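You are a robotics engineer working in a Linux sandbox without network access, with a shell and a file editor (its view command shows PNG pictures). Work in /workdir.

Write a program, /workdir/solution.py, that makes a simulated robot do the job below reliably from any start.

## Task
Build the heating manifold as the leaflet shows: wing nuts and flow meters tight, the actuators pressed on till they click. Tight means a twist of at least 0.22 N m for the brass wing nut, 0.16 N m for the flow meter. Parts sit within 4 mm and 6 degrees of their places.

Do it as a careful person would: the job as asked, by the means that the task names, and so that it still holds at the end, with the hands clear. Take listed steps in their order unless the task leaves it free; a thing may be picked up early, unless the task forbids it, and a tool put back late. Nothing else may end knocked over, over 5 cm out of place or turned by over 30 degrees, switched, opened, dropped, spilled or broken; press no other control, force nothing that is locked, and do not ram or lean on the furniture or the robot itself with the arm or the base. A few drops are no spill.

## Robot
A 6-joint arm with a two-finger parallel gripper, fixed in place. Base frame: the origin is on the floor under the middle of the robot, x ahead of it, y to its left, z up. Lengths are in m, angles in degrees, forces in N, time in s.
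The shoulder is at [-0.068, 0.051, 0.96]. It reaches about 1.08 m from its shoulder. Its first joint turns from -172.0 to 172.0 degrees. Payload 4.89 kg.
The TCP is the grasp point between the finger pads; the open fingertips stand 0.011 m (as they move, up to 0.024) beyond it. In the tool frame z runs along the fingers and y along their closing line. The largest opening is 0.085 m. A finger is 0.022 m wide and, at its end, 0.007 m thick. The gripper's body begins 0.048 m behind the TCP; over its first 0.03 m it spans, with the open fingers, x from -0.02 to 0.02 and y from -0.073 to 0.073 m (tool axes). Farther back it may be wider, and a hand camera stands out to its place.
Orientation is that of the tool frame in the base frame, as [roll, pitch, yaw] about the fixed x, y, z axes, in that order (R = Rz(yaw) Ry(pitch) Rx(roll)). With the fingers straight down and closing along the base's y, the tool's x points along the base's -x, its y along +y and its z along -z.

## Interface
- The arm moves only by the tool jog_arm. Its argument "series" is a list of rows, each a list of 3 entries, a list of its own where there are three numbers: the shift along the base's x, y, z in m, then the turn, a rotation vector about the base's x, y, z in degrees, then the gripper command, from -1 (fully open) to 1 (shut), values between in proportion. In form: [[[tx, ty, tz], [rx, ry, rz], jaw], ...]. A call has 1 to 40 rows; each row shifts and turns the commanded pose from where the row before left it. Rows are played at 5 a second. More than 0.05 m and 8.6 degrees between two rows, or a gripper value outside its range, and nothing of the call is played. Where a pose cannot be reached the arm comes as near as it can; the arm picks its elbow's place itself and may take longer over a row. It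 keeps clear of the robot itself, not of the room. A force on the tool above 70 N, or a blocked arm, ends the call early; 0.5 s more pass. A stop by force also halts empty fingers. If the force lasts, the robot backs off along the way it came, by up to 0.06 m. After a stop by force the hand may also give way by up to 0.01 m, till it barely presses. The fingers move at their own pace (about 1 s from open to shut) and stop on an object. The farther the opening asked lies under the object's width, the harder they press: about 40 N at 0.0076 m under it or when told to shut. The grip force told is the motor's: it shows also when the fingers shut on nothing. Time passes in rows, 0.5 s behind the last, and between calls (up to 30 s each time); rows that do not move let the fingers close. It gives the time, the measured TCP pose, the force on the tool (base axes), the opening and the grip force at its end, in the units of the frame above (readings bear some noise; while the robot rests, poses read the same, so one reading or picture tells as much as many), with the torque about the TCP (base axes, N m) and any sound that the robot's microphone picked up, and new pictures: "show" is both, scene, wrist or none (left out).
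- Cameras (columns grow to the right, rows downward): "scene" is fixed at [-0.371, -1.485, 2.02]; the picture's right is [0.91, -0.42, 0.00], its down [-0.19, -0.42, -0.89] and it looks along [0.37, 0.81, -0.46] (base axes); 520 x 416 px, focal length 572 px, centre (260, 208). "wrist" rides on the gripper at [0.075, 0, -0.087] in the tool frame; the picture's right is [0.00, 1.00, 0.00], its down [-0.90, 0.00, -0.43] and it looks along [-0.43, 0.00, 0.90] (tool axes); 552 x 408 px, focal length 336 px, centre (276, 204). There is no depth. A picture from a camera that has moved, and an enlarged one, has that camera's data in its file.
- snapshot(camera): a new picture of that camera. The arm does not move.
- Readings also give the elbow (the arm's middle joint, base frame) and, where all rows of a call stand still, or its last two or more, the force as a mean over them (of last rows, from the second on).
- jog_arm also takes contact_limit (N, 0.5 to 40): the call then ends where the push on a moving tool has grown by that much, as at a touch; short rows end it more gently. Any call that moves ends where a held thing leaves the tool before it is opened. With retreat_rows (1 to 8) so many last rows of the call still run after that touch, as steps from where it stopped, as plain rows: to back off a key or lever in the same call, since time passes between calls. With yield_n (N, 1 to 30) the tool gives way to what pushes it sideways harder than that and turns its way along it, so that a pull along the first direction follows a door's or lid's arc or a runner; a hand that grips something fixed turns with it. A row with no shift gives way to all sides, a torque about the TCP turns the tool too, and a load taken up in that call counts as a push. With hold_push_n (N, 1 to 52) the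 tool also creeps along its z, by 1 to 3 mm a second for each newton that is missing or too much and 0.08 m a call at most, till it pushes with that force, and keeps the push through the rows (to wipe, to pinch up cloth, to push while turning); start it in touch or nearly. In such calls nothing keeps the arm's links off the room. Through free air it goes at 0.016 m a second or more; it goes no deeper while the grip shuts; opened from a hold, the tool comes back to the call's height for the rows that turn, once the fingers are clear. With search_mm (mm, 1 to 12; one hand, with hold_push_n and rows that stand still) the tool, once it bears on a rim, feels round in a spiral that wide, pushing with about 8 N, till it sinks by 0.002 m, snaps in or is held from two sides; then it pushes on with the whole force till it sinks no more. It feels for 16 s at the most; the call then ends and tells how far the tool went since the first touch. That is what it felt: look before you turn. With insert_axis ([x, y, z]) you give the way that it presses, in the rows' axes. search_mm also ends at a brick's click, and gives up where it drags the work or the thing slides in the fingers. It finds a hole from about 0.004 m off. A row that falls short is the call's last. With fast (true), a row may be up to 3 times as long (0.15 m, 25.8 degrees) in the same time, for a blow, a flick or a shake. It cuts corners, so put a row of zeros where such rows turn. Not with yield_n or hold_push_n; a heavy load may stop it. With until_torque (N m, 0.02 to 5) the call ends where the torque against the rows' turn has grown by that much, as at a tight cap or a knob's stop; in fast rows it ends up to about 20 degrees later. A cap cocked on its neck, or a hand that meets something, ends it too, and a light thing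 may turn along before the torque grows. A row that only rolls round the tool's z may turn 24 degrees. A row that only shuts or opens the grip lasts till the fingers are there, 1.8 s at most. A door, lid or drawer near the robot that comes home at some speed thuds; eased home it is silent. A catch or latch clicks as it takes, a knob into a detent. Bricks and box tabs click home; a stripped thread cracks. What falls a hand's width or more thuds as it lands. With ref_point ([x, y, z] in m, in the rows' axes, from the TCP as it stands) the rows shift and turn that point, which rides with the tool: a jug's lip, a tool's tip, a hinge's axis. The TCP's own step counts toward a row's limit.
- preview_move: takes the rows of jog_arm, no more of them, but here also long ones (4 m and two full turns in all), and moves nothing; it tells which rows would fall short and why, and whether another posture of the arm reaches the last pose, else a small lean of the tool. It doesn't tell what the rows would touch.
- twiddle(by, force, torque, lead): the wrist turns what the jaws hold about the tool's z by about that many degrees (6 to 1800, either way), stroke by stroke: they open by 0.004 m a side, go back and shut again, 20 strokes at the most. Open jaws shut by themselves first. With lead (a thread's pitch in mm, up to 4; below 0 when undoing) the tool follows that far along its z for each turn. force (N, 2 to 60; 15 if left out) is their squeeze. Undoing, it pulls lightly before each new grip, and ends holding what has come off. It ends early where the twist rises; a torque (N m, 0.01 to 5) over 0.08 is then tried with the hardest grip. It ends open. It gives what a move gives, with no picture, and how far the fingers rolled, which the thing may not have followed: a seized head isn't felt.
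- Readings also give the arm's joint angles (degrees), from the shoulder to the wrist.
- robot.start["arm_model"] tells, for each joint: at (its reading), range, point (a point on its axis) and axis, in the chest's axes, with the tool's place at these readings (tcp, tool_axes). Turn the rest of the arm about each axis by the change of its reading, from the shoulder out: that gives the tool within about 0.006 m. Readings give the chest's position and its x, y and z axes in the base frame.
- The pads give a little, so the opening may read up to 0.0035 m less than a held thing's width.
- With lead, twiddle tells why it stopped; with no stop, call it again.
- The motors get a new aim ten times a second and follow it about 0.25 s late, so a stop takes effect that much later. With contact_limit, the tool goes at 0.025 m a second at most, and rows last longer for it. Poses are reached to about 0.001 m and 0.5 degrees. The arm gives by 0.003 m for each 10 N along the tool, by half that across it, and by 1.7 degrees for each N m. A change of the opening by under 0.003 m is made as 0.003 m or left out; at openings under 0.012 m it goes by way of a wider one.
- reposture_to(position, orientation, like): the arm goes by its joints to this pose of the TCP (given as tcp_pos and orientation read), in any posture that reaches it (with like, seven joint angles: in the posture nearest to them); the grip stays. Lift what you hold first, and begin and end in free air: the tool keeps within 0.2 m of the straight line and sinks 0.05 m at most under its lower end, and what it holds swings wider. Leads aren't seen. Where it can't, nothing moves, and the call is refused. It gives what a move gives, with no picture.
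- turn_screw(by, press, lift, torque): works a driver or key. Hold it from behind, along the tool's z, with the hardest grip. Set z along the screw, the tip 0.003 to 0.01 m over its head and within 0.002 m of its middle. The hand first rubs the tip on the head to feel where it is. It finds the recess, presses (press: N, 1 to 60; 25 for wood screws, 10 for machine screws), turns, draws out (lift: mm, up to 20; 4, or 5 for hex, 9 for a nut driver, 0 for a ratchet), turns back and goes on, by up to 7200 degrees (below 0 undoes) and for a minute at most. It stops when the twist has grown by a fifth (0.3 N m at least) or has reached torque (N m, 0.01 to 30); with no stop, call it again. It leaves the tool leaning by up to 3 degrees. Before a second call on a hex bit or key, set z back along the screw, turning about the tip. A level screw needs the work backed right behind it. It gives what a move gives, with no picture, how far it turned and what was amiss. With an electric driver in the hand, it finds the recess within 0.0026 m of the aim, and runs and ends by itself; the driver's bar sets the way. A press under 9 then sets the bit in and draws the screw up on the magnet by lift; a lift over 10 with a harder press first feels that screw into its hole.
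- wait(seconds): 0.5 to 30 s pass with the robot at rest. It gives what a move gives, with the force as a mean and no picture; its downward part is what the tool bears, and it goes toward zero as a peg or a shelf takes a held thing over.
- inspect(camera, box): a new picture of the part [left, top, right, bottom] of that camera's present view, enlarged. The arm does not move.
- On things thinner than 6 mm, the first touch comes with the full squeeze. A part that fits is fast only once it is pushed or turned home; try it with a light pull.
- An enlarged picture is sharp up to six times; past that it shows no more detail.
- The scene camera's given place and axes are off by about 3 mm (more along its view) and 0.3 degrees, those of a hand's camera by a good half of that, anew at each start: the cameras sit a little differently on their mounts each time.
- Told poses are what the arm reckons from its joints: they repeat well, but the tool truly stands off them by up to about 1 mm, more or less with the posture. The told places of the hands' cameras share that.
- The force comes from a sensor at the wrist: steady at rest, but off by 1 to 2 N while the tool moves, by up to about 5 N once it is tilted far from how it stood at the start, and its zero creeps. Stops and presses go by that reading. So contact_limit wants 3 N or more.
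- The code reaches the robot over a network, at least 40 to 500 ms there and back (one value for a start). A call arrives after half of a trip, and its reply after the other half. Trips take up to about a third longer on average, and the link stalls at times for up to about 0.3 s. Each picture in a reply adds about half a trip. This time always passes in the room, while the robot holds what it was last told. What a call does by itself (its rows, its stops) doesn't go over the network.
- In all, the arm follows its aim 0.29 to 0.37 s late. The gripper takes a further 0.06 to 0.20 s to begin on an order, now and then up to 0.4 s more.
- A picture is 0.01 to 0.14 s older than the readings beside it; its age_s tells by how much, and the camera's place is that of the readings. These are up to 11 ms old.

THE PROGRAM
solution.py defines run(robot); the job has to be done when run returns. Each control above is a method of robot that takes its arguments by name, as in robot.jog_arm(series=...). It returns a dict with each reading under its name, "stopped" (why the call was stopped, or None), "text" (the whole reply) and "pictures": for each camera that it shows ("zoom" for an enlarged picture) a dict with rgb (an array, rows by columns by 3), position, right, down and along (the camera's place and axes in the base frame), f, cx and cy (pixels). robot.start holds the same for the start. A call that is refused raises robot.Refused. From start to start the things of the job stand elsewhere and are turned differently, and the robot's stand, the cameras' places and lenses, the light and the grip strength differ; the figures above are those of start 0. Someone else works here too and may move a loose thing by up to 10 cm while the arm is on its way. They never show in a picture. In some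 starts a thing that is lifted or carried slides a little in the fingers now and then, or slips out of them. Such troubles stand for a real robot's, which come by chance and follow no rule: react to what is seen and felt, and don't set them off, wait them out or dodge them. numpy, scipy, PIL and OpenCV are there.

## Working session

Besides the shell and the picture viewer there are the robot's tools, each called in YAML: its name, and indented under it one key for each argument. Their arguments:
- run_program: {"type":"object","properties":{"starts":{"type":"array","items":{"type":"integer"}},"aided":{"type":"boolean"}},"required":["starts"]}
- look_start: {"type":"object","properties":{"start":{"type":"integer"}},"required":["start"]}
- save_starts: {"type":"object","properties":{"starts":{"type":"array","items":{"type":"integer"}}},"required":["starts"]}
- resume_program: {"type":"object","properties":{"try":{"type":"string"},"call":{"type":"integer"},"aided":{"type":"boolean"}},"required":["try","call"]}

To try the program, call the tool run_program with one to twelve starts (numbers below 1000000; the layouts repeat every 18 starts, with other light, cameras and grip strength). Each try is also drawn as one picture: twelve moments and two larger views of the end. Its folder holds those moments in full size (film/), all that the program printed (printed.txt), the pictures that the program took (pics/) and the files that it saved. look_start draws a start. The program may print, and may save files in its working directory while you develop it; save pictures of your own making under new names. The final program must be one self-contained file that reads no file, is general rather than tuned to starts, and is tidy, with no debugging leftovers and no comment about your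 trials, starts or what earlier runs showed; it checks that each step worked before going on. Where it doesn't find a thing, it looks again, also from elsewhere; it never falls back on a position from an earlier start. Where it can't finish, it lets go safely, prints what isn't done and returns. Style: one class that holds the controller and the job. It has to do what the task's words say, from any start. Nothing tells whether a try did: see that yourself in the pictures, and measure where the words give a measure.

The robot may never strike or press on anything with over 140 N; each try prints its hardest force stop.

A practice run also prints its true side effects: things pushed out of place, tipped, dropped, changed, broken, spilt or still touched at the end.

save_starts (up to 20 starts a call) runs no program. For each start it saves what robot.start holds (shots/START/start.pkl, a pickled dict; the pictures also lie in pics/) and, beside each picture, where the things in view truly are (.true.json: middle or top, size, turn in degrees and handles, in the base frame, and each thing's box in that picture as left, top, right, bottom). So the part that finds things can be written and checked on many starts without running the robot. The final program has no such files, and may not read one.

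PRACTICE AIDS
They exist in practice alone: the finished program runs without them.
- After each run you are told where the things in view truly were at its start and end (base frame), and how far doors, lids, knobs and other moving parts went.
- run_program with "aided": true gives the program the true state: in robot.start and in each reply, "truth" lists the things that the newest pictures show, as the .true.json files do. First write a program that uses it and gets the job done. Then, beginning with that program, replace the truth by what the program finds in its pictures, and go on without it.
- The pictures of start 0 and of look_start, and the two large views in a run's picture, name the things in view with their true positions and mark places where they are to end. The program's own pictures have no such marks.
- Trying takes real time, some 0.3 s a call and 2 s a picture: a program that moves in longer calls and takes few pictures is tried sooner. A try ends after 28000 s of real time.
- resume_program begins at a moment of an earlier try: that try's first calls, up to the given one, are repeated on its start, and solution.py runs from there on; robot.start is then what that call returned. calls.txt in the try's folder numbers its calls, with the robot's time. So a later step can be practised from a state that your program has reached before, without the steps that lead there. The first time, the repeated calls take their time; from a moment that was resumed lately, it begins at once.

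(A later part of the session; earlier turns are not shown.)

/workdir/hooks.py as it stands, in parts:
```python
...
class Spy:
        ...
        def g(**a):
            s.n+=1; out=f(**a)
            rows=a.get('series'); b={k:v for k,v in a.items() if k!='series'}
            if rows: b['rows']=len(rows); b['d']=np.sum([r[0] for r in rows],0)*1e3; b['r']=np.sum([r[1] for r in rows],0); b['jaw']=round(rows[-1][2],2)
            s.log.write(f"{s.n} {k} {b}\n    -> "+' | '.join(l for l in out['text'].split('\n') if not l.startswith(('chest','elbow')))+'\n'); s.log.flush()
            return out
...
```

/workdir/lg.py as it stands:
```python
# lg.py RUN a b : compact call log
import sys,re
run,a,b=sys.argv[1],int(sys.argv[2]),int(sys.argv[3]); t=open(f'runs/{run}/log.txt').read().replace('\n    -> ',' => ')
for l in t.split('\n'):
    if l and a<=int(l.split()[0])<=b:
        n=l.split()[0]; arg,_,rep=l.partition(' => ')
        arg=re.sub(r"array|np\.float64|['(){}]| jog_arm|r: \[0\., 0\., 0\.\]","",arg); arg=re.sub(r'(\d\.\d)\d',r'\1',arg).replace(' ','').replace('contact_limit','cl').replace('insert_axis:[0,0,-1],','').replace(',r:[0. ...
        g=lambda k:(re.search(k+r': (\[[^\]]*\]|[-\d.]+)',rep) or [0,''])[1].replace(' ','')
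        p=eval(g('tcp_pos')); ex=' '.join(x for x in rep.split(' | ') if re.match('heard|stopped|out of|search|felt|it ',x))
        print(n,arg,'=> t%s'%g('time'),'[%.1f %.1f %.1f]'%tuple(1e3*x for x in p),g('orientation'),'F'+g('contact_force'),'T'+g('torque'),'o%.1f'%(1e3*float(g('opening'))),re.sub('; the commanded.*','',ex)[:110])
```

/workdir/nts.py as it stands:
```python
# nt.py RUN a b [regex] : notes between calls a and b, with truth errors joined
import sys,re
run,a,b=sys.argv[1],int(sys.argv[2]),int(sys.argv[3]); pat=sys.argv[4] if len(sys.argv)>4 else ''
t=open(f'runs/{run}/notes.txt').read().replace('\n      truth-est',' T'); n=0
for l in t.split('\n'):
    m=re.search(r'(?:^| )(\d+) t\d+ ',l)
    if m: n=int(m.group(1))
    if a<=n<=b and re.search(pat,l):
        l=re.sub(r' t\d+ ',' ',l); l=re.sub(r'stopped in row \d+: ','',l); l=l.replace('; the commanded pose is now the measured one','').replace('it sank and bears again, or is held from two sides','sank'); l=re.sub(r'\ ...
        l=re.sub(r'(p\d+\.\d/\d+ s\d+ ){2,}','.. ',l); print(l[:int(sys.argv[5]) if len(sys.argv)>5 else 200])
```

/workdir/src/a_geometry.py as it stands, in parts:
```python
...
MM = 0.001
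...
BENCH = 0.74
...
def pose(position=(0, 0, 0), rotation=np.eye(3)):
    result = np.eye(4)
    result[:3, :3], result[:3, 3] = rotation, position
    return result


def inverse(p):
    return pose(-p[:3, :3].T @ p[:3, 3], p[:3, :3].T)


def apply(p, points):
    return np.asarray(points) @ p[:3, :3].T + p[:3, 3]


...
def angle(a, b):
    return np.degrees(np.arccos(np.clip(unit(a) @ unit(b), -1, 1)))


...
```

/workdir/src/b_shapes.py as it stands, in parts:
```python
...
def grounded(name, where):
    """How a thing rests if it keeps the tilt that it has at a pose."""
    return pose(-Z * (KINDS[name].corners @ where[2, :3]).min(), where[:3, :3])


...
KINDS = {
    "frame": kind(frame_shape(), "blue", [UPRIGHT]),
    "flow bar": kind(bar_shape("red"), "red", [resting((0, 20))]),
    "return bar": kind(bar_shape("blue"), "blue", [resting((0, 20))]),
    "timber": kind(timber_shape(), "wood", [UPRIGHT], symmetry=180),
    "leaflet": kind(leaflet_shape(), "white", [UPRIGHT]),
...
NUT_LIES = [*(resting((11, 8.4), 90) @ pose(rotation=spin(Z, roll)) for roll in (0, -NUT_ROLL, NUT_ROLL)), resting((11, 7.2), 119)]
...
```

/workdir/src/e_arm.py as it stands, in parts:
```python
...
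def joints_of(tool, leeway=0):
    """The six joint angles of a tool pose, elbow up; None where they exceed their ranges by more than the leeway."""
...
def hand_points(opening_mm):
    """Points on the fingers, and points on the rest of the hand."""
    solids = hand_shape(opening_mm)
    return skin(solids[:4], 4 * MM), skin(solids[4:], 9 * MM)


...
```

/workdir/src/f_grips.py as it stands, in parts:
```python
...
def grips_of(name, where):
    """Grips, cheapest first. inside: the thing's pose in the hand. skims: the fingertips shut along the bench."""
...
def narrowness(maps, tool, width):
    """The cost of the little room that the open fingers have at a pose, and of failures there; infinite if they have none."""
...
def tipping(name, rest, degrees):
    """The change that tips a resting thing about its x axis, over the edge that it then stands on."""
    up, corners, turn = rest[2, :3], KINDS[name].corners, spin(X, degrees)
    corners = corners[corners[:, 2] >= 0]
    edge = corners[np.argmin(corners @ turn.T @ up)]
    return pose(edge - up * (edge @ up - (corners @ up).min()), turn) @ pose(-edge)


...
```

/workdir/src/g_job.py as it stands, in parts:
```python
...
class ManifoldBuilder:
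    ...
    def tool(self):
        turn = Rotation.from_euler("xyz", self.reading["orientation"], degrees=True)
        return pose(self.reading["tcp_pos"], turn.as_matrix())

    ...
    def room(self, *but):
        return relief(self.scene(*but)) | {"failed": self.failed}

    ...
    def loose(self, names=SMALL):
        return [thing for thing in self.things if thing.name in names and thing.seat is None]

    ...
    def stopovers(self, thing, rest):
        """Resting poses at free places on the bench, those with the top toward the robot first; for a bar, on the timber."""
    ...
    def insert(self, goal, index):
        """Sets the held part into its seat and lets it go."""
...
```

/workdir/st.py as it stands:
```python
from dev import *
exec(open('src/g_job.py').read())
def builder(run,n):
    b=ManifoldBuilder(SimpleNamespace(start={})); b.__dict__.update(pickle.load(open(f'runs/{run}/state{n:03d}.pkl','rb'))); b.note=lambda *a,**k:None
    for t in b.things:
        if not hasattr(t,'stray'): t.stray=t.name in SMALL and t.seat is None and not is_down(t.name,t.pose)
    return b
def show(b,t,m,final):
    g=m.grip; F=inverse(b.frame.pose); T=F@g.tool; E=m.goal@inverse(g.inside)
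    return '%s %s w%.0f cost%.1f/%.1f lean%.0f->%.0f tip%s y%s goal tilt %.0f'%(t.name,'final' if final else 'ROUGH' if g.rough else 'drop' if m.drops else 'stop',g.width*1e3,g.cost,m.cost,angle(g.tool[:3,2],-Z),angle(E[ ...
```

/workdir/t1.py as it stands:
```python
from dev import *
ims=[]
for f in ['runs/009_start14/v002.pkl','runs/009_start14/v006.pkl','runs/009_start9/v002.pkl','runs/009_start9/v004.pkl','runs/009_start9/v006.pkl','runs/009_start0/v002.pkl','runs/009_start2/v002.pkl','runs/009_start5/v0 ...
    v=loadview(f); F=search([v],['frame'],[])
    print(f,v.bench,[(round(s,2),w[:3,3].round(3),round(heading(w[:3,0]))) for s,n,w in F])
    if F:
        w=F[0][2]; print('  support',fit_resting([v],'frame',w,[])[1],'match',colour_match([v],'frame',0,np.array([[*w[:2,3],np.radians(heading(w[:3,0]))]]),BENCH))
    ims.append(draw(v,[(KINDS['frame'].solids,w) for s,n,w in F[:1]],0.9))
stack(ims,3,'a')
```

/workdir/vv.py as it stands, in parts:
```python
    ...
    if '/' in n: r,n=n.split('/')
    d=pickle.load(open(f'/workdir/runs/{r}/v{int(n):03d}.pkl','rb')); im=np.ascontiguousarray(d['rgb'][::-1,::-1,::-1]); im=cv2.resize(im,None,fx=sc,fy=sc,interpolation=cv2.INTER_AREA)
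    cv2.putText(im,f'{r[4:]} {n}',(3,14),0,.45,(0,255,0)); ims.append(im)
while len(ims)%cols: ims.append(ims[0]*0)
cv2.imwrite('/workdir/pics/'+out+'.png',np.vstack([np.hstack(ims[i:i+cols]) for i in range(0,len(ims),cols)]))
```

```bash
cd /workdir && cat > oo.py <<'E'
# oo.py OUT cols scale RUN n.. : overlays (RUN/n for other runs, bNNN for base fits)
import sys,cv2,numpy as np
out,cols,sc,run=sys.argv[1],int(sys.argv[2]),float(sys.argv[3]),sys.argv[4]; ims=[]
for n in sys.argv[5:]:
    r=run
    if '/' in n: r,n=n.split('/')
    im=cv2.imread(f'/workdir/runs/{r}/'+(n[0]+'%03d'%int(n[1:]) if n[0]=='b' else 'o%03d'%int(n))+'.png'); im=cv2.resize(im,None,fx=sc,fy=sc,interpolation=cv2.INTER_AREA)
    cv2.putText(im,f'{r[4:]} {n}',(3,14),0,.45,(0,255,0)); ims.append(im)
while len(ims)%cols: ims.append(ims[0]*0)
cv2.imwrite('/workdir/pics/'+out+'.png',np.vstack([np.hstack(ims[i:i+cols]) for i in range(0,len(ims),cols)]))
E
python3 oo.py a 3 0.8 030_start31 498 562 580; cat > stats.py <<'E'
# stats.py RUNPREFIX : distribution of the logged checks
import sys,glob,re,collections,numpy as np
D=collections.defaultdict(list)
for f in sorted(glob.glob('runs/%s*/notes.txt'%sys.argv[1])):
    t=open(f).read()
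    for m in re.finditer(r'hover (\w+ bar|\w+) ([\d.]+) ([\d.]+) ([\d.]+)',t): D['hover support',m[1]].append(float(m[2])); D['hover like',m[1]].append(float(m[4]))
    for m in re.finditer(r'stock (\w+ bar|\w+) ([\d.]+) ([\d.]+)',t): D['stock support',m[1]].append(float(m[2])); D['stock like',m[1]].append(float(m[3]))
    for m in re.finditer(r'confirm (\w+ bar|\w+) ([\d.]+) ([\d.]+) ([\d.]+)',t): D['confirm sight',m[1]].append(float(m[2])); D['confirm like',m[1]].append(float(m[3])); D['confirm support',m[1]].append(float(m[4]))
    for m in re.finditer(r'on top (\w+) ([\d.]+)',t): D['on top',m[1]].append(float(m[2]))
    for m in re.finditer(r'end (\w+ bar|\w+) \[([^\]]+)\]',t):
        a=np.array(m[2].split(),float).reshape(-1,2); D['end like',m[1]].append(a[:,1].max())
for k in sorted(D):
    a=np.sort(D[k]); print('%-16s %-11s n%3d low %s med %.2f'%(*k,len(a),a[:7].round(2),np.median(a)))
E
python3 stats.py 030
```

```text
confirm like     clamp       n 16 low [0.99 1.   1.   1.   1.   1.   1.  ] med 1.00
confirm like     ring        n 32 low [0.36 0.68 0.7  0.71 0.72 0.72 0.72] med 0.78
confirm sight    clamp       n 16 low [1. 1. 1. 1. 1. 1. 1.] med 1.00
confirm sight    ring        n 32 low [0.73 0.73 0.73 0.73 0.73 0.73 0.73] med 0.75
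confirm support  clamp       n 16 low [0.22 0.25 0.25 0.26 0.26 0.27 0.28] med 0.30
confirm support  ring        n 32 low [0.22 0.25 0.32 0.37 0.37 0.37 0.37] med 0.42
end like         actuator    n 28 low [0.7 0.7 0.8 0.8 0.8 0.8 0.8] med 0.80
end like         clamp       n 14 low [1. 1. 1. 1. 1. 1. 1.] med 1.00
end like         flow bar    n  7 low [0.9 1.  1.  1.  1.  1.  1. ] med 1.00
end like         frame       n  7 low [0.8 0.8 0.9 0.9 1.  1.  1. ] med 0.90
end like         meter       n 28 low [0.5 0.8 0.8 1.  1.  1.  1. ] med 1.00
end like         nut         n 14 low [0.5 0.6 0.6 0.6 0.7 0.7 0.7] med 0.70
end like         return bar  n  7 low [1. 1. 1. 1. 1. 1. 1.] med 1.00
end like         ring        n 28 low [0.9 0.9 0.9 0.9 0.9 1.  1. ] med 1.00
hover like       actuator    n 57 low [0.29 0.33 0.34 0.38 0.4  0.42 0.43] med 0.65
hover like       clamp       n 16 low [0.98 0.98 0.98 1.   1.   1.   1.  ] med 1.00
hover like       flow bar    n  8 low [0.94 0.96 0.98 0.98 0.99 0.99 1.  ] med 0.99
hover like       meter       n 53 low [0.37 0.52 0.56 0.59 0.63 0.66 0.67] med 0.82
hover like       nut         n 51 low [0.53 0.85 0.85 0.86 0.86 0.87 0.87] med 0.93
hover like       return bar  n  8 low [0.93 0.95 0.95 0.98 1.   1.   1.  ] med 0.99
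hover like       ring        n 32 low [0.87 0.99 1.   1.   1.   1.   1.  ] med 1.00
hover support    actuator    n 57 low [0.39 0.41 0.42 0.45 0.45 0.45 0.46] med 0.54
hover support    clamp       n 16 low [0.47 0.51 0.52 0.53 0.55 0.56 0.56] med 0.58
hover support    flow bar    n  8 low [0.53 0.54 0.54 0.56 0.59 0.59 0.6 ] med 0.57
hover support    meter       n 53 low [0.1  0.17 0.2  0.31 0.39 0.4  0.41] med 0.53
hover support    nut         n 51 low [0.43 0.47 0.5  0.5  0.52 0.53 0.61] med 0.72
hover support    return bar  n  8 low [0.53 0.55 0.56 0.57 0.59 0.6  0.61] med 0.58
hover support    ring        n 32 low [0.58 0.65 0.66 0.67 0.68 0.68 0.69] med 0.74
on top           meter       n 32 low [0.31 0.34 0.36 0.37 0.37 0.38 0.4 ] med 0.47
on top           nut         n 16 low [0.44 0.47 0.47 0.47 0.48 0.48 0.49] med 0.49
stock like       actuator    n131 low [0.65 0.7  0.77 0.77 0.77 0.77 0.78] med 0.92
stock like       clamp       n  2 low [0.96 0.99] med 0.98
stock like       flow bar    n  9 low [0.97 0.97 0.98 0.98 0.98 0.98 0.99] med 0.98
stock like       meter       n  6 low [0.73 0.79 0.85 0.88 0.9  0.97] med 0.86
stock like       nut         n 10 low [0.71 0.75 0.75 0.8  0.85 0.85 0.86] med 0.85
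stock like       return bar  n  9 low [1. 1. 1. 1. 1. 1. 1.] med 1.00
stock like       ring        n 45 low [0.76 0.81 0.84 0.9  0.94 0.97 0.99] med 1.00
stock support    actuator    n131 low [0.42 0.42 0.43 0.44 0.45 0.45 0.46] med 0.65
stock support    clamp       n  2 low [0.58 0.85] med 0.71
stock support    flow bar    n  9 low [0.62 0.66 0.66 0.67 0.73 0.76 0.77] med 0.73
stock support    meter       n  6 low [0.36 0.41 0.55 0.59 0.65 0.78] med 0.57
stock support    nut         n 10 low [0.43 0.44 0.48 0.51 0.54 0.55 0.55] med 0.55
stock support    return bar  n  9 low [0.76 0.76 0.78 0.78 0.79 0.8  0.8 ] med 0.79
stock support    ring        n 45 low [0.53 0.54 0.54 0.61 0.61 0.62 0.63] med 0.72
```

View /workdir/pics/a.png

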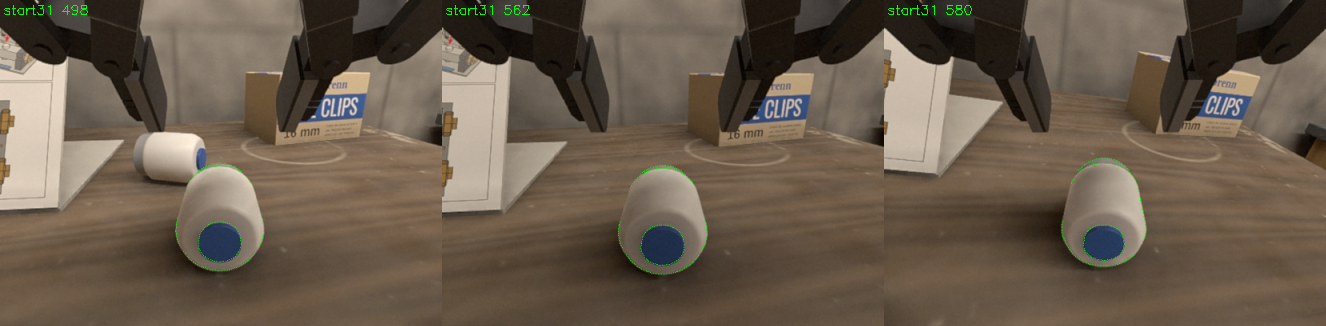

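```bash
cd /workdir && python3 nts.py 030_start26 171 200 'plan|hover|TROUBLE|put|taken' | cut -c1-130; echo; python3 nts.py 030_start26 309 335 'plan|hover|TROUBLE|put|taken|found'| cut -c1-130; echo; python3 nts.py 030_start26 578 715 'plan|hover|TROUBLE|put|taken|inhand|found act' | cut -c1-130; python3 lg.py 030_start26 585 589 | cut -c1-330
```

```text
171 plan nut 1 nut STOPOVER 0 2.43
173 hover nut 0.66 1.00 0.98044693 [0.1 -1. -0.1] 6.72 T nut [0.9 0.6 -0.3]
176 TROUBLE the fingers met something by the nut
183 plan nut 1 nut STOPOVER 15 5.04
185 hover nut 0.64 1.00 0.87078875 [0.1 0.3 -0.1] -1.28 T nut [0.2 0.6 -0.3]
187 taken nut 0.64 [0.3 -0.3 0. ] T nut [0.1 0.9 -0.3]
194 put nut 0.30

309 plan meter 1 meter STOPOVER 0 0.00
311 hover meter 0.67 1.00 0.95989734 [-0.6 1.7 0. ] -1.05 T meter [-0.7 0.1 0.4]
313 taken meter 0.72 [0. -0.1 0. ] T meter [-0.7 0.1 0.4]
321 put meter 0.12
323 plan meter 1 meter final 45 2.87
325 hover meter 0.20 1.00 0.5181209 [-1.6 2.3 0. ] -3.19 T meter [-3. 1.7 0.4]
325 TROUBLE the meter is not where it was
stock actuator 0.57 0.7858014 | stock actuator 0.75 0.9368369 | stock actuator 0.48 0.7754982 | stock actuator 0.51 0.8777403 | 33
332 plan meter 1 meter final 45 2.87
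334 hover meter 0.39 1.00 0.69341236 [1.3 -0.1 0. ] -0.32 T meter [1. 0.7 0.4]

582 plan actuator 1 actuator final 31 2.97
585 hover actuator 0.46 1.00 0.7778864 [0.8 -0.7 0. ] 1.42 T actuator [1.3 2.1 -0.5]
587 taken actuator 0.41 [-0. -0.1 0. ] T actuator [1.3 2.1 0.5]
589 TROUBLE the actuator has left the hand
596 found actuator 0.62 [777.3 328.8]
596 plan actuator 1 actuator final 30 2.22
598 hover actuator 0.53 1.00 0.6892506 [-0.9 -0.7 0. ] -0.98 T actuator [1.1 2.1 0.5]
600 taken actuator 0.44 [0.3 -0.1 -0. ] T actuator [1.3 2.1 -0.5]
604 inhand actuator 0.61 [0. -0. 1.5] T actuator [-0.2 1.5 -0.4]
619 plan actuator 2 actuator final 30 6.33
621 hover actuator 0.47 1.00 0.47394022 [-0.2 1.1 0. ] 0.94 T actuator [0.8 0.6 -0.5]
623 taken actuator 0.37 [-0.1 0. 0. ] T actuator [0.8 1.1 -0.5]
627 inhand actuator 0.41 [-0.1 -0.3 0. ] T actuator [0.2 0.8 -0.2]
641 plan actuator 3 actuator STOPOVER 15 0.22
643 hover actuator 0.45 1.00 0.6928437 [0.7 0.2 0. ] 1.56 T actuator [0.3 1.2 -0.5]
645 taken actuator 0.44 [0.1 -0.2 0. ] T actuator [0.7 1.4 0.5]
649 inhand actuator 0.35 [0.5 0.2 -0. ] T actuator [0.7 0.9 0. ]
651 put actuator -0.04
653 plan actuator 3 actuator final 45 2.00
655 hover actuator 0.51 1.00 0.4420394 [0.2 1.3 0. ] 0.00 T actuator [-0.2 -0.3 -0.5]
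655 TROUBLE the actuator is not where it was
662 found actuator 0.62 [760.5 337.7]
662 plan actuator 3 actuator final 30 2.22
664 hover actuator 0.58 1.00 0.535581 [0.3 -0.1 0. ] -0.32 T actuator [0.3 0.3 -0.5]
666 taken actuator 0.43 [0. -0.2 0. ] T actuator [0.4 1.2 0.5]
669 TROUBLE the arm the held thing left the tool
676 found actuator 0.62 [726.6 468.3]
676 plan actuator 3 actuator STOPOVER 37 5.27
678 hover actuator 0.56 1.00 0.47194567 [-0. 0.5 0. ] 0.53 T actuator [0.3 1.4 -0.5]
680 taken actuator 0.49 [0.1 -0.3 0. ] T actuator [0.2 0.4 -0.5]
684 inhand actuator 0.66 [-0.1 -0. 0. ] T actuator [0.5 0.3 -0.7]
687 put actuator 0.22
689 plan actuator 3 actuator final 45 2.00
691 hover actuator 0.51 1.00 0.4733891 [2. -0.6 0. ] -0.22 T actuator [0.1 0.5 0.5]
693 taken actuator 0.50 [0.1 -0.4 0. ] T actuator [0.6 0.2 -0.5]
696 TROUBLE the arm the held thing left the tool
703 found actuator 0.64 [779.6 384.2]
703 plan actuator 3 actuator final 45 2.00
705 hover actuator 0.54 1.00 0.6422484 [-0.3 1.9 0. ] -0.04 T actuator [0.7 -0.1 0.5]
707 taken actuator 0.59 [-0.1 -0.4 0. ] T actuator [1.2 0.4 -0.5]
711 inhand actuator 0.57 [0.1 0. 0. ] T actuator [0.1 1. 1.4]
585 show:wrist,n1,d:[0.,0.,0.],jaw:-0.2 => t1481.5 [767.5 381.0 831.2] [168.5,29.4,59.4] F[-0.6,-0.1,1.2] T[0.1,-0.06,0.05] o54.3 
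586 cl:6,n3,d:[9.6,-4.5,-59.5],r:[-0.0,0.0,1.1],jaw:-0.2 => t1485.0 [777.3 377.0 771.5] [168.5,29.5,60.4] F[-0.7,-0.1,0.9] T[0.1,-0.08,0.05] o54.3 
587 show:wrist,n1,d:[0.,0.,0.],jaw:1.0 => t1487.4 [777.3 377.0 771.6] [168.5,29.5,60.4] F[-0.9,0.2,1.2] T[0.08,-0.11,0.06] o42.5 
588 cl:15,n1,d:[0.,0.,4.],jaw:1.0 => t1488.7 [777.4 377.2 775.5] [168.5,29.5,60.4] F[-0.8,0.0,0.0] T[0.08,-0.08,0.04] o42.5 
589 cl:15,n2,d:[-4.9,2.1,30.5],jaw:1.0 => t1491.1 [772.5 379.1 806.4] [168.5,29.4,60.4] F[-0.5,0.4,0.5] T[0.01,-0.06,0.03] o20.9 stopped in row 2: the held thing left the tool
```

```bash
cd /workdir && cat slips.py; python3 slips.py 030 | cut -c1-200
```

```text
import glob,re,sys
for d in sorted(glob.glob('runs/0[2-9]*_start*')):
    try: log=open(d+'/log.txt').read().replace('\n    -> ',' => '); notes=open(d+'/notes.txt').read()
    except: continue
    if len(sys.argv)>1 and d[5:8]<sys.argv[1]: continue
    taken=[(int(n),nm) for n,nm in re.findall(r'(\d+) t\d+ taken (\w+)',notes)]
    out=[]
    for l in log.split('\n'):
        if 'left the tool' in l:
            n=int(l.split()[0]); k=[i for i,(m,_) in enumerate(taken) if m<n]
            row=re.search(r'stopped in row (\d+)',l); rows=re.search(r"'rows': (\d+)",l)
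            out.append('OUT lift#%d %s call+%d row %s/%s'%(len(k),taken[k[-1]][1] if k else '?',n-taken[k[-1]][0] if k else 0,row and row[1],rows and rows[1]))
    sl=[(int(n),nm,float(a)) for n,nm,a in re.findall(r'(\d+) t\d+ inhand (\w+)(?: bar)? [\d.]+ \[ *(-?[\d.]+)',notes) if abs(float(a))>3]
    print(d[5:],len(taken),'lifts',out,['slide#%d %s %.0f'%(sum(m<n for m,_ in taken),nm,a) for n,nm,a in sl][:5])
030_start26 27 lifts ['OUT lift#20 actuator call+2 row 2/2', 'OUT lift#24 actuator call+3 row 10/23', 'OUT lift#26 actuator call+3 row 13/25'] []
030_start27 26 lifts ['OUT lift#13 meter call+2 row 2/2', 'OUT lift#14 meter call+3 row 1/2', 'OUT lift#22 actuator call+3 row 9/21'] []
030_start29 28 lifts ['OUT lift#7 actuator call+3 row 33/33', 'OUT lift#9 actuator call+3 row 8/9', 'OUT lift#15 meter call+87 row 2/3', 'OUT lift#23 actuator call+3 row 1/29', 'OUT lift#23 actuator c
030_start30 19 lifts [] []
030_start31 18 lifts [] []
030_start32 22 lifts [] []
030_start33 28 lifts [] []
030_start35 23 lifts ['OUT lift#5 nut call+2 row 2/2'] []
```

```bash
cd /workdir && python3 lg.py 030_start26 666 669 | cut -c1-250; python3 lg.py 030_start26 693 696 | cut -c1-250;  echo; python3 nts.py 030_start27 447 500 'plan|hover|TROUBLE|put|taken|inhand' | cut -c1-130; python3 lg.py 030_start27 463 467 | cut -c1-250; python3 lg.py 030_start27 475 480 | cut -c1-250; python3 nts.py 030_start27 630 640 'plan|hover|TROUBLE|put|taken|inhand' | cut -c1-130; python3 lg.py 030_start27 636 639 | cut -c1-250
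```

```text
666 show:wrist,n1,d:[0.,0.,0.],jaw:1.0 => t1672.3 [755.2 329.8 770.9] [179.9,29.8,-123.9] F[-1.5,0.4,0.0] T[0.03,-0.27,-0.08] o42.9 
667 cl:15,n1,d:[0.,0.,4.],jaw:1.0 => t1673.6 [755.3 329.8 773.4] [179.9,29.7,-123.9] F[-1.8,0.8,-1.7] T[-0.09,-0.25,-0.11] o42.9 
668 cl:15,n2,d:[0.0,-0.0,31.],jaw:1.0 => t1675.7 [755.4 329.7 805.2] [179.9,29.8,-123.9] F[-1.8,0.1,-2.3] T[0.04,-0.29,-0.08] o42.9 
669 n23,d:[-150.3,156.1,73.9],r:[-20.7,104.5,-51.6],jaw:1.0 => t1678.5 [689.6 395.2 866.7] [149.4,-2.5,-156.7] F[-1.9,-0.5,-1.8] T[0.14,-0.19,-0.1] o0.0 stopped in row 10: the held thing left the tool
693 show:wrist,n1,d:[0.,0.,0.],jaw:1.0 => t1734.8 [739.8 350.4 768.9] [179.8,45.0,-122.7] F[-2.2,0.0,-1.1] T[0.02,-0.26,-0.13] o42.9 
694 cl:15,n1,d:[0.,0.,4.],jaw:1.0 => t1736.1 [740.2 350.4 771.9] [179.7,45.0,-122.7] F[-1.7,0.0,-2.0] T[0.03,-0.21,-0.1] o42.9 
695 cl:15,n2,d:[0.1,-0.0,31.],jaw:1.0 => t1738.3 [740.1 350.6 802.9] [179.7,45.0,-122.7] F[-1.8,0.1,-2.8] T[0.09,-0.27,-0.12] o42.9 
696 n25,d:[-139.6,133.4,78.9],r:[1.4,116.5,-72.9],jaw:1.0 => t1741.6 [661.9 422.2 897.7] [141.1,-4.7,176.4] F[-1.7,-0.8,-2.1] T[0.21,-0.2,-0.1] o0.0 stopped in row 13: the held thing left the tool

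447 plan meter 3 meter STOPOVER 24 11.34
449 hover meter 0.70 1.00 0.9931891 [0.6 1.1 0. ] -2.14 T meter [1. -0. 0.4]
451 taken meter 0.56 [0.5 -0. -0. ] T meter [1.9 0.1 0.4]
455 inhand meter 0.52 [-0.3 0.6 3.8] T meter [0.9 -0.6 0.2]
457 put meter -0.18
459 plan meter 3 meter final 45 2.87
461 hover meter 0.56 1.00 0.84262985 [-7.5 -2.9 0. ] 4.53 T meter [1. -0.1 0.4]
461 plan meter 3 meter final 45 2.87
463 hover meter 0.56 1.00 0.8232043 [-0.5 0. 0. ] 0.85 T meter [1.1 -0.3 0.4]
465 taken meter 0.36 [-0. -0.1 -0. ] T meter [0.9 -0.3 0.4]
467 TROUBLE the meter has left the hand
474 plan meter 3 meter final 45 2.87
476 hover meter 0.56 1.00 0.8644458 [0.7 0.6 0. ] -0.35 T meter [1.1 -0.6 0.4]
478 taken meter 0.29 [0.2 -0.2 -0. ] T meter [0.5 -0.3 0.4]
480 TROUBLE the meter has left the hand
487 plan meter 3 meter STOPOVER 8 9.48
489 hover meter 0.73 1.00 0.97608626 [-0. 0.5 0. ] 0.24 T meter [0.2 -0.1 0.4]
491 taken meter 0.57 [0. 0.1 0. ] T meter [0.4 -1.1 -0.6]
495 inhand meter 0.67 [0.3 0. -0. ] T meter [0.9 0. -0.6]
497 put meter -0.22
499 plan meter 3 meter final 46 4.37
463 show:wrist,n1,d:[0.,0.,0.],jaw:0.1 => t1068.1 [197.6 727.0 826.5] [179.7,45.2,-66.7] F[1.0,1.2,0.5] T[-0.26,0.17,0.05] o36.9 
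464 cl:6,n3,d:[0.2,0.0,-60.0],r:[-0.1,-0.2,1.0],jaw:0.1 => t1071.3 [197.8 727.3 766.8] [-179.7,45.0,-65.2] F[-0.2,1.0,1.0] T[-0.29,0.02,-0.06] o36.9 
465 show:wrist,n1,d:[0.,0.,0.],jaw:1.0 => t1072.7 [197.8 727.3 766.8] [-179.7,45.0,-65.3] F[-0.5,0.8,1.0] T[-0.27,0.0,-0.09] o25.8 
466 cl:15,n1,d:[0.,0.,4.],jaw:1.0 => t1073.7 [197.8 727.0 770.3] [-179.7,45.0,-65.3] F[0.5,0.0,-0.1] T[-0.13,0.12,-0.05] o25.8 
467 cl:15,n2,d:[-0.1,-0.0,31.],jaw:1.0 => t1075.6 [197.8 726.9 801.0] [-179.7,45.0,-65.3] F[0.3,0.6,-0.2] T[-0.16,0.12,-0.07] o0.0 stopped in row 2: the held thing left the tool
475 n14,d:[-0.6,67.7,-192.7],r:[53.0,10.8,49.3],jaw:0.1 => t1093.0 [171.1 718.8 826.2] [179.8,44.8,-52.2] F[1.0,0.7,1.0] T[-0.24,0.13,0.04] o36.9 
476 show:wrist,n1,d:[0.,0.,0.],jaw:0.1 => t1094.0 [171.1 718.8 826.5] [179.8,44.8,-52.2] F[1.0,0.4,1.0] T[-0.22,0.11,0.01] o36.9 
477 cl:6,n3,d:[0.2,0.6,-60.0],r:[0.2,0.0,-0.4],jaw:0.1 => t1097.2 [171.0 719.4 766.9] [179.9,44.8,-52.7] F[-0.2,0.8,0.9] T[-0.25,0.02,-0.05] o36.9 
478 show:wrist,n1,d:[0.,0.,0.],jaw:1.0 => t1098.7 [170.9 719.3 766.4] [-179.9,45.1,-52.5] F[-0.1,0.7,0.9] T[-0.21,0.03,-0.05] o25.5 
479 cl:15,n1,d:[0.,0.,4.],jaw:1.0 => t1099.8 [171.0 719.4 770.3] [-179.9,45.1,-52.5] F[0.8,0.9,-0.2] T[-0.2,0.16,0.02] o25.5 
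480 cl:15,n2,d:[-0.0,-0.0,31.],jaw:1.0 => t1101.8 [171.6 719.5 801.9] [-179.9,45.1,-52.5] F[0.3,0.6,0.1] T[-0.17,0.13,-0.03] o19.8 
632 plan actuator 1 actuator final 39 3.34
634 hover actuator 0.53 1.00 0.8096958 [-0.7 -0.2 0. ] -1.09 T actuator [1. -1. -0.5]
636 taken actuator 0.49 [0.3 0.1 0. ] T actuator [0.5 -0.6 0.6]
639 TROUBLE the arm the held thing left the tool
636 show:wrist,n1,d:[0.,0.,0.],jaw:1.0 => t1451.7 [603.1 366.5 774.1] [167.7,36.8,125.9] F[0.2,0.7,0.5] T[-0.05,0.03,-0.01] o42.6 
637 cl:15,n1,d:[-2.6,1.5,4.],jaw:1.0 => t1452.8 [600.8 368.6 777.8] [167.7,36.7,125.9] F[0.9,1.3,-0.7] T[-0.12,0.1,-0.11] o42.6 
638 cl:15,n2,d:[-3.8,-3.6,30.5],jaw:1.0 => t1454.8 [597.4 364.5 808.2] [167.7,36.7,125.9] F[1.1,1.1,-0.1] T[-0.07,0.19,-0.1] o42.6 
639 n21,d:[-125.0,202.3,75.8],r:[75.0,51.0,-10.0],jaw:1.0 => t1457.0 [493.3 428.0 843.1] [164.9,0.0,120.0] F[1.0,2.2,0.4] T[-0.3,0.17,-0.04] o2.3 stopped in row 9: the held thing left the tool
```

```bash
cd /workdir && python3 nts.py 030_start29 150 345 'plan|hover|TROUBLE|put|found nut|STRAY' | cut -c1-110; for a in "157 160" "177 180" "221 224" "753 756" "825 828"; do python3 lg.py 030_start29 $a | cut -c1-220 | tail -3; echo; done
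```

```text
150 hover nut 0.74 1.00 0.8507626 [-0.3 0.3 -0.1] 2.04 T nut [0.2 0.6 -0.3]
160 TROUBLE the nut has left the hand
stock actuator 0.63 0.8593249 | stock actuator 0.52 0.6952908 | stock actuator 0.73 0.93837315 | stock actuato
171 found nut 0.56 [632.4 464.9]
171 plan nut 1 nut STOPOVER 15 11.65
173 hover nut 0.64 0.94 0.92217886 [-1. -3.1 4.2] 12.67 T nut [-0.1 -0.5 -0.2]
173 plan nut 1 actuator STOPOVER 0 0.30
175 hover actuator 0.82 1.00 0.8181364 [-0.3 0.3 0. ] -0.34 T actuator [-0.3 0.1 -0.5]
180 TROUBLE the arm the held thing left the tool
187 plan nut 1 actuator STOPOVER 0 0.00
189 hover actuator 0.73 1.00 0.64798313 [0.4 0.6 0. ] 1.02 T actuator [-0. 0.3 -0.5]
198 put actuator 0.37
200 plan nut 1 nut ROUGH 28 2.11
208 put nut 2.08
stock actuator 0.70 0.94920063 | stock actuator 0.75 0.87667245 | stock actuator 0.78 0.9747801 | 214 found nu
214 plan nut 1 nut final 45 3.28
216 hover nut 0.78 1.00 0.9594121 [-0.4 -0.3 -0.1] 0.47 T nut [-0.3 0.1 -0.3]
216 plan nut 1 actuator STOPOVER 0 0.00
219 hover actuator 0.46 1.00 0.85088736 [-0.8 -0.1 0. ] -0.11 T actuator [-106.3 -0.7 0.5]
224 TROUBLE the arm the held thing left the tool
231 plan nut 1 nut ROUGH 25 0.73
240 put nut 0.97
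stock actuator 0.73 0.9634348 | stock actuator 0.81 0.98399377 | stock actuator 0.76 0.931449 | 246 found nut 
246 plan nut 1 nut final 45 3.28
248 hover nut 0.76 1.00 0.9720552 [-0.9 -0.3 -0.1] 1.00 T nut [-0.5 -0.4 -0.3]
248 plan nut 1 nut ROUGH 18 3.08
256 put nut 0.86
stock actuator 0.71 0.9586144 | stock actuator 0.78 0.98012847 | stock actuator 0.50 0.9253281 | stock actuato
262 plan nut 1 nut final 45 3.28
264 hover nut 0.78 1.00 0.9094257 [0.7 0.1 -0.1] -1.64 T nut [-0.6 -0.4 -0.3]
264 plan nut 1 nut ROUGH 26 0.69
272 put nut -0.08
stock actuator 0.72 0.9703832 | stock actuator 0.78 0.9902682 | stock actuator 0.50 0.9148844 | stock actuator
278 plan nut 1 nut final 30 5.33
280 hover nut 0.83 1.00 0.9482304 [-0.1 -1.4 4.2] 1.39 T nut [-0.3 0. -0.2]
280 plan nut 1 nut STOPOVER 0 1.92
282 hover nut 0.61 1.00 0.9900665 [0.2 0.1 0. ] 0.19 T nut [-0.5 -0.1 -0.2]
290 put nut 0.33
292 TROUBLE no nut got to its seat
stock actuator 0.75 0.97387636 | stock actuator 0.80 0.9902507 | stock actuator 0.43 0.94126385 | stock actuat
301 hover nut 0.70 1.00 0.9449936 [-0.6 0.9 -0.1] 2.57 T nut [-0.5 -0.1 -0.3]
301 plan nut 1 nut ROUGH 6 1.08
310 put nut -0.02
stock actuator 0.76 0.94724166 | stock actuator 0.79 0.9750686 | stock actuator 0.52 0.9287733 | stock actuato
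316 plan nut 1 nut final 45 3.28
318 hover nut 0.75 1.00 0.85780656 [-0.5 -1. 4.2] -2.84 T nut [-0.6 0.2 -0.2]
318 plan nut 1 nut STOPOVER 45 5.72
320 hover nut 0.77 1.00 0.87631875 [-0. -0.1 0. ] 0.37 T nut [-0.6 0.4 -0.2]
329 put nut -0.25
stock actuator 0.72 0.9601049 | stock actuator 0.77 0.9824091 | stock actuator 0.55 0.91448045 | stock actuato
335 plan nut 1 nut final 0 0.00
337 hover nut 0.78 1.00 0.9163292 [-0.3 0. 0. ] -1.25 T nut [0.1 -0.4 -0.2]
158 show:wrist,n1,d:[0.,0.,0.],jaw:-1.0 => t380.1 [430.3 535.2 1075.7] [-179.9,-10.4,-136.9] F[-0.4,-0.8,0.4] T[0.12,-0.06,-0.02] o85.1 
159 n12,d:[138.9,-42.7,-197.2],r:[-30.0,18.8,27.9],jaw:1.0 => t384.5 [569.3 492.6 878.2] [179.9,-44.8,-107.3] F[-1.1,-2.3,2.3] T[0.47,-0.17,-0.01] o0.0 
160 show:wrist,n1,d:[0.,0.,0.],jaw:1.0 => t385.4 [569.3 492.7 878.3] [179.9,-44.7,-107.3] F[-1.0,-2.3,2.0] T[0.45,-0.14,-0.02] o0.0 

178 cl:15,n1,d:[0.,0.,4.],jaw:1.0 => t430.8 [626.4 406.6 775.4] [-179.9,-0.3,-98.6] F[-0.3,-0.1,-0.9] T[0.02,-0.04,-0.01] o42.9 
179 cl:15,n2,d:[-0.0,0.0,31.],jaw:1.0 => t432.8 [626.0 406.6 806.7] [180.0,-0.3,-98.6] F[0.0,-0.8,-1.6] T[0.11,0.0,-0.02] o42.9 
180 n33,d:[-51.5,-145.8,-10.3],r:[0.6,-0.2,-204.2],jaw:1.0 => t440.0 [575.0 261.1 796.4] [179.9,-0.2,56.8] F[0.0,-0.3,0.5] T[0.03,0.0,0.0] o14.7 stopped in row 33: the held thing left the tool

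222 cl:15,n1,d:[0.,0.,4.],jaw:1.0 => t552.3 [704.7 272.9 775.2] [179.7,-0.1,57.4] F[-0.2,-0.3,-0.9] T[0.03,-0.02,0.0] o42.9 
223 cl:15,n2,d:[-0.1,0.0,31.],jaw:1.0 => t554.3 [704.4 272.5 806.1] [179.8,-0.1,57.4] F[0.0,-0.2,-1.0] T[0.01,0.01,-0.02] o42.9 
224 n9,d:[-58.4,-90.9,-9.4],r:[0.1,0.1,-9.9],jaw:1.0 => t556.5 [645.8 180.7 800.7] [-179.9,0.0,47.6] F[-0.3,-0.1,0.1] T[-0.01,-0.06,0.0] o16.7 stopped in row 8: the held thing left the tool

754 cl:15,n1,d:[0.,0.,4.],jaw:1.0 => t1850.0 [546.7 182.4 772.6] [180.0,45.2,69.2] F[-1.9,-1.4,0.5] T[0.27,-0.22,0.11] o42.5 
755 cl:15,n2,d:[0.,0.,31.],jaw:1.0 => t1852.0 [546.6 183.2 803.9] [180.0,45.2,69.2] F[-1.9,-1.8,0.6] T[0.24,-0.17,0.07] o42.0 
756 n29,d:[-120.7,373.5,77.6],r:[95.0,-0.4,30.7],jaw:1.0 => t1853.1 [546.7 183.2 806.9] [-180.0,45.4,69.2] F[-2.5,-2.4,7.6] T[0.18,-0.14,0.09] o0.0 stopped in row 1: the held thing left the tool

826 cl:15,n1,d:[0.,0.,4.],jaw:1.0 => t1999.1 [704.7 417.2 772.5] [-179.8,45.0,-117.1] F[0.9,3.0,-3.6] T[-0.07,-0.12,-0.01] o42.5 
827 cl:15,n2,d:[-0.0,0.0,31.],jaw:1.0 => t2001.1 [704.5 417.3 803.5] [-179.8,45.0,-117.1] F[0.9,2.9,-4.7] T[0.04,-0.16,0.01] o42.5 
828 n25,d:[-209.2,64.6,78.2],r:[-1.8,118.3,-78.9],jaw:1.0 => t2003.5 [582.4 384.9 847.1] [144.4,21.6,-162.9] F[1.1,3.3,-3.1] T[-0.07,0.02,0.1] o0.0 stopped in row 8: the held thing left the tool
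```

```bash
cd /workdir && cat /tmp/t1.py; python3 oo.py a 4 0.68 030_start29 216 248 264 280 030_start33/103 030_start33/118 030_start33/177 030_start27/465 030_start27/478 030_start27/501 030_start26/173 030_start33/90; ls runs/030_start29/state* runs/030_start33/state* | tr '\n' ' ' | sed 's/runs.030_//g'
```

```text
import sys,time; sys.path.insert(0,'/workdir')
from st import *
for run,n,name in [a.split(':') for a in sys.argv[1:]]:
    b=builder(run,int(n)); t0=time.time(); b.held=None
    print(run,n,[((apply(inverse(b.frame.pose),middle_of(name,t.pose))*1e3).round(),round(angle(t.pose[:3,2],Z))) for t in b.loose([name])])
    idx=next(i for i in range(4) if not b.seated(name,i))
    try: print('   ',show(b,*b.plan(name,idx)),'%.0fs'%(time.time()-t0))
    except Trouble as e: print('   ',e,'%.0fs'%(time.time()-t0))
start29/state030.pkl start29/state045.pkl start29/state059.pkl start29/state074.pkl start29/state090.pkl start29/state148.pkl start29/state160.pkl start29/state180.pkl start29/state224.pkl start29/state292.pkl start29/state389.pkl start29/state424.pkl start29/state476.pkl start29/state526.pkl start29/state528.pkl start29/state570.pkl start29/state665.pkl start29/state680.pkl start29/state694.pkl start29/state710.pkl start29/state725.pkl start29/state749.pkl start29/state756.pkl start29/state787.pkl start29/state809.pkl start29/state828.pkl start29/state872.pkl start33/state030.pkl start33/state045.pkl start33/state059.pkl start33/state073.pkl start33/state088.pkl start33/state094.pkl start33/state168.pkl start33/state284.pkl start33/state358.pkl start33/state469.pkl start33/state505.pkl start33/state555.pkl start33/state602.pkl start33/state616.pkl start33/state670.pkl start33/state684.pkl start33/state699.pkl start33/state716.pkl start33/state732.pkl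 start33/state753.pkl start33/state775.pkl start33/state799.pkl start33/state821.pkl 
```

View /workdir/pics/a.png

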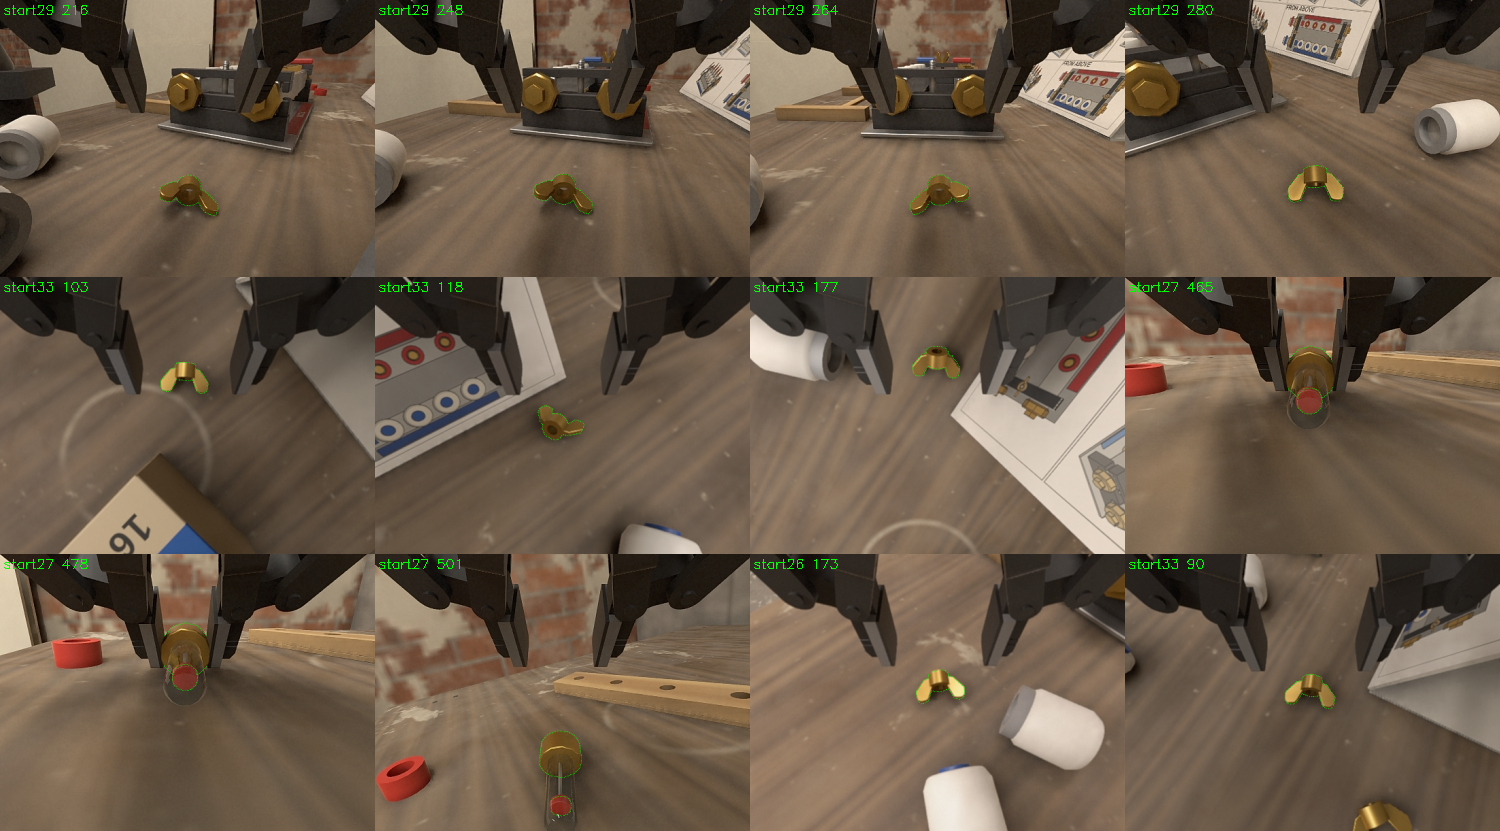

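```bash
cd /workdir && export OMP_NUM_THREADS=1 OPENBLAS_NUM_THREADS=1 && cat > /tmp/t10.py <<'E'
import sys,time; sys.path.insert(0,'/workdir')
from st import *
for run,n in (('030_start29',224),('030_start33',168)):
    b=builder(run,n); b.held=None
    for t in b.loose(['nut']):
        print(run,t.pose[2].round(3),t.pose[:3,3])
        G=grips_of('nut',t.pose); maps=b.room(t)
        print(len(G),sorted({(round(g.width*1e3),round(angle(g.tool[:3,2],-Z)),round(float(narrowness(maps,g.tool,g.width)),1)) for g in G}))
for lie in NUT_LIES:
    w=pose((.55,.3,BENCH))@grounded('nut',lie); G=grips_of('nut',w); print(w[2].round(3),len(G),sorted({(round(g.width*1e3),round(angle(g.tool[:3,2],-Z)),round(angle(g.inside[:3,2],-Z))) for g in G}))
E
timeout 300 python3 /tmp/t10.py
```

```text
030_start29 [-0.342  0.94   0.     0.748] [0.6844 0.3979 0.7483]
16 [(37, 0, 0.0), (37, 7, 0.0), (37, 8, 0.0), (37, 15, 0.0)]
030_start33 [-0.342  0.94   0.     0.748] [0.592  0.3863 0.7483]
16 [(37, 0, 0.0), (37, 8, 0.0), (37, 15, 0.0)]
030_start33 [ 0.     0.875 -0.485  0.753] [0.7621 0.5427 0.7526]
54 [(38, 0, inf), (38, 8, inf), (38, 15, inf), (38, 22, inf), (38, 30, inf), (38, 37, inf), (38, 45, inf), (38, 52, inf), (38, 60, inf)]
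[0.    1.    0.    0.748] 610 [(34, 0, 90), (34, 8, 84), (34, 8, 96), (34, 15, 79), (34, 15, 101), (34, 23, 73), (34, 23, 107), (34, 30, 68), (34, 30, 112), (34, 38, 63), (34, 38, 117), (34, 45, 58), (34, 45, 122), (34, 53, 54), (34, 53, 126), (34, 60, 50), (34, 60, 130), (38, 0, 90), (38, 8, 82), (38, 8, 97), (38, 15, 75), (38, 15, 105), (38, 23, 67), (38, 23, 112), (38, 30, 60), (38, 30, 120), (38, 38, 52), (38, 38, 127), (38, 45, 45), (38, 45, 135), (38, 52, 37), (38, 52, 142), (38, 60, 30), (38, 60, 150)]
[-0.342  0.94   0.     0.748] 16 [(37, 0, 90), (37, 8, 82), (37, 8, 97), (37, 15, 75), (37, 15, 105)]
[0.342 0.94  0.    0.748] 16 [(37, 0, 90), (37, 8, 82), (37, 8, 97), (37, 15, 75), (37, 15, 105)]
[ 0.     0.875 -0.485  0.753] 54 [(38, 0, 119), (38, 8, 112), (38, 8, 127), (38, 15, 104), (38, 15, 134), (38, 23, 96), (38, 23, 142), (38, 30, 89), (38, 30, 149), (38, 38, 82), (38, 38, 156), (38, 45, 74), (38, 45, 164), (38, 52, 66), (38, 52, 172), (38, 60, 59), (38, 60, 179)]
```

```bash
cd /workdir && export OMP_NUM_THREADS=1 OPENBLAS_NUM_THREADS=1 && cat > /tmp/t10.py <<'E'
import sys,time; sys.path.insert(0,'/workdir')
from st import *
b=builder('030_start29',224); b.held=None
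t=b.loose(['nut'])[0]; maps=b.room(t); G=grips_of('nut',t.pose); rest=KINDS['nut'].rests[1]
stops=b.stopovers(t,rest); print(len(stops),tipping('nut',rest,31))
for g in G:
    r=[]
    for k,s in enumerate(stops):
        end=s@tipping('nut',rest,31)@inverse(g.inside)
        f,bd=(apply(end,p)[:,2].min()-BENCH for p in hand_points(round(g.width/MM)))
        r.append('.' if joints_of(end) is None else 'x' if narrowness(maps,end,g.width)>99 else 'O')
    print(round(angle(end[:3,2],-Z)),'%.1f %.1f'%(f*1e3,bd*1e3),''.join(r))
E
timeout 300 python3 /tmp/t10.py
```

```text
60 [[ 1.      0.      0.     -0.    ]
 [ 0.      0.8572 -0.515  -0.0012]
 [ 0.      0.515   0.8572  0.0043]
 [ 0.      0.      0.      1.    ]]
61 0.0 10.1 xx..xx....xx....xxxxxxxx.x..xxxxxxxxxx.xxxxxxxxxxxxxxxxxxxxx
61 0.0 -22.0 xx..xx....xx......xxxxxx.x..xxxxxxxxxx.xxxxxxxxxxxxxxxxxxxxx
61 0.3 10.3 xx..xx....xx....xxxxxxxx.x..xxxxxxxxxx.xxxxxxxxxxxxxxxxxxxxx
61 0.3 -21.7 xx..xx....xx......xxxxxx.x..xxxxxxxxxx.xxxxxxxxxxxxxxxxxxxxx
54 -4.0 12.5 xx.xxx....xx.x..xxxxxxxx.x..xxxxxxxxxxxxxxxxxxxxxxxxxxxxxxxx
68 5.5 1.2 .x..xx....x.....xxxxxxxx....xxxxxxxxxx..xxxxxxxxxxxxxxxxxxxx
68 5.5 -33.1 .x..xx....x.......xxxxxx....xxxxxxxxxx..xxxxxxxxxxxxxxxxxxxx
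54 -4.0 -9.0 xx.xxx....xx......xxxxxx.x..xxxxxxxxxxxxxxxxxxxxxxxxxxxxxxxx
54 -5.5 11.0 xx.xxx....xx.x..xxxxxxxx.x..xxxxxxxxxxxxxxxxxxxxxxxxxxxxxxxx
68 7.3 3.1 .x..xx....x.....xxxxxxxx....xxxxxxxxxx..xxxxxxxxxxxxxxxxxxxx
68 7.3 -31.3 .x..xx....x.......xxxxxx....xxxxxxxxxx..xxxxxxxxxxxxxxxxxxxx
54 -5.5 -10.6 xx.xxx....xx......xxxxxx.x..xxxxxxxxxxxxxxxxxxxxxxxxxxxxxxxx
46 -4.2 16.8 xxxxxx.x..xx.x..xxxxxxxx.x..xxxxxxxxxxxxxxxxxxxxxxxxxxxxxxxx
76 7.6 -10.9 .x..xx..........x.xxxxxx....xxxxxxxxxx..xxxxxxxxxx..xx......
76 7.6 -46.9 ..................xxxxxx....xxxxxxxxxx..xxxxxxxxxx..xxxxxxxx
46 -4.2 7.8 xxxxxx.x..xx....xxxxxxxx.x..xxxxxxxxxxxxxxxxxxxxxxxxxxxxxxxx
```

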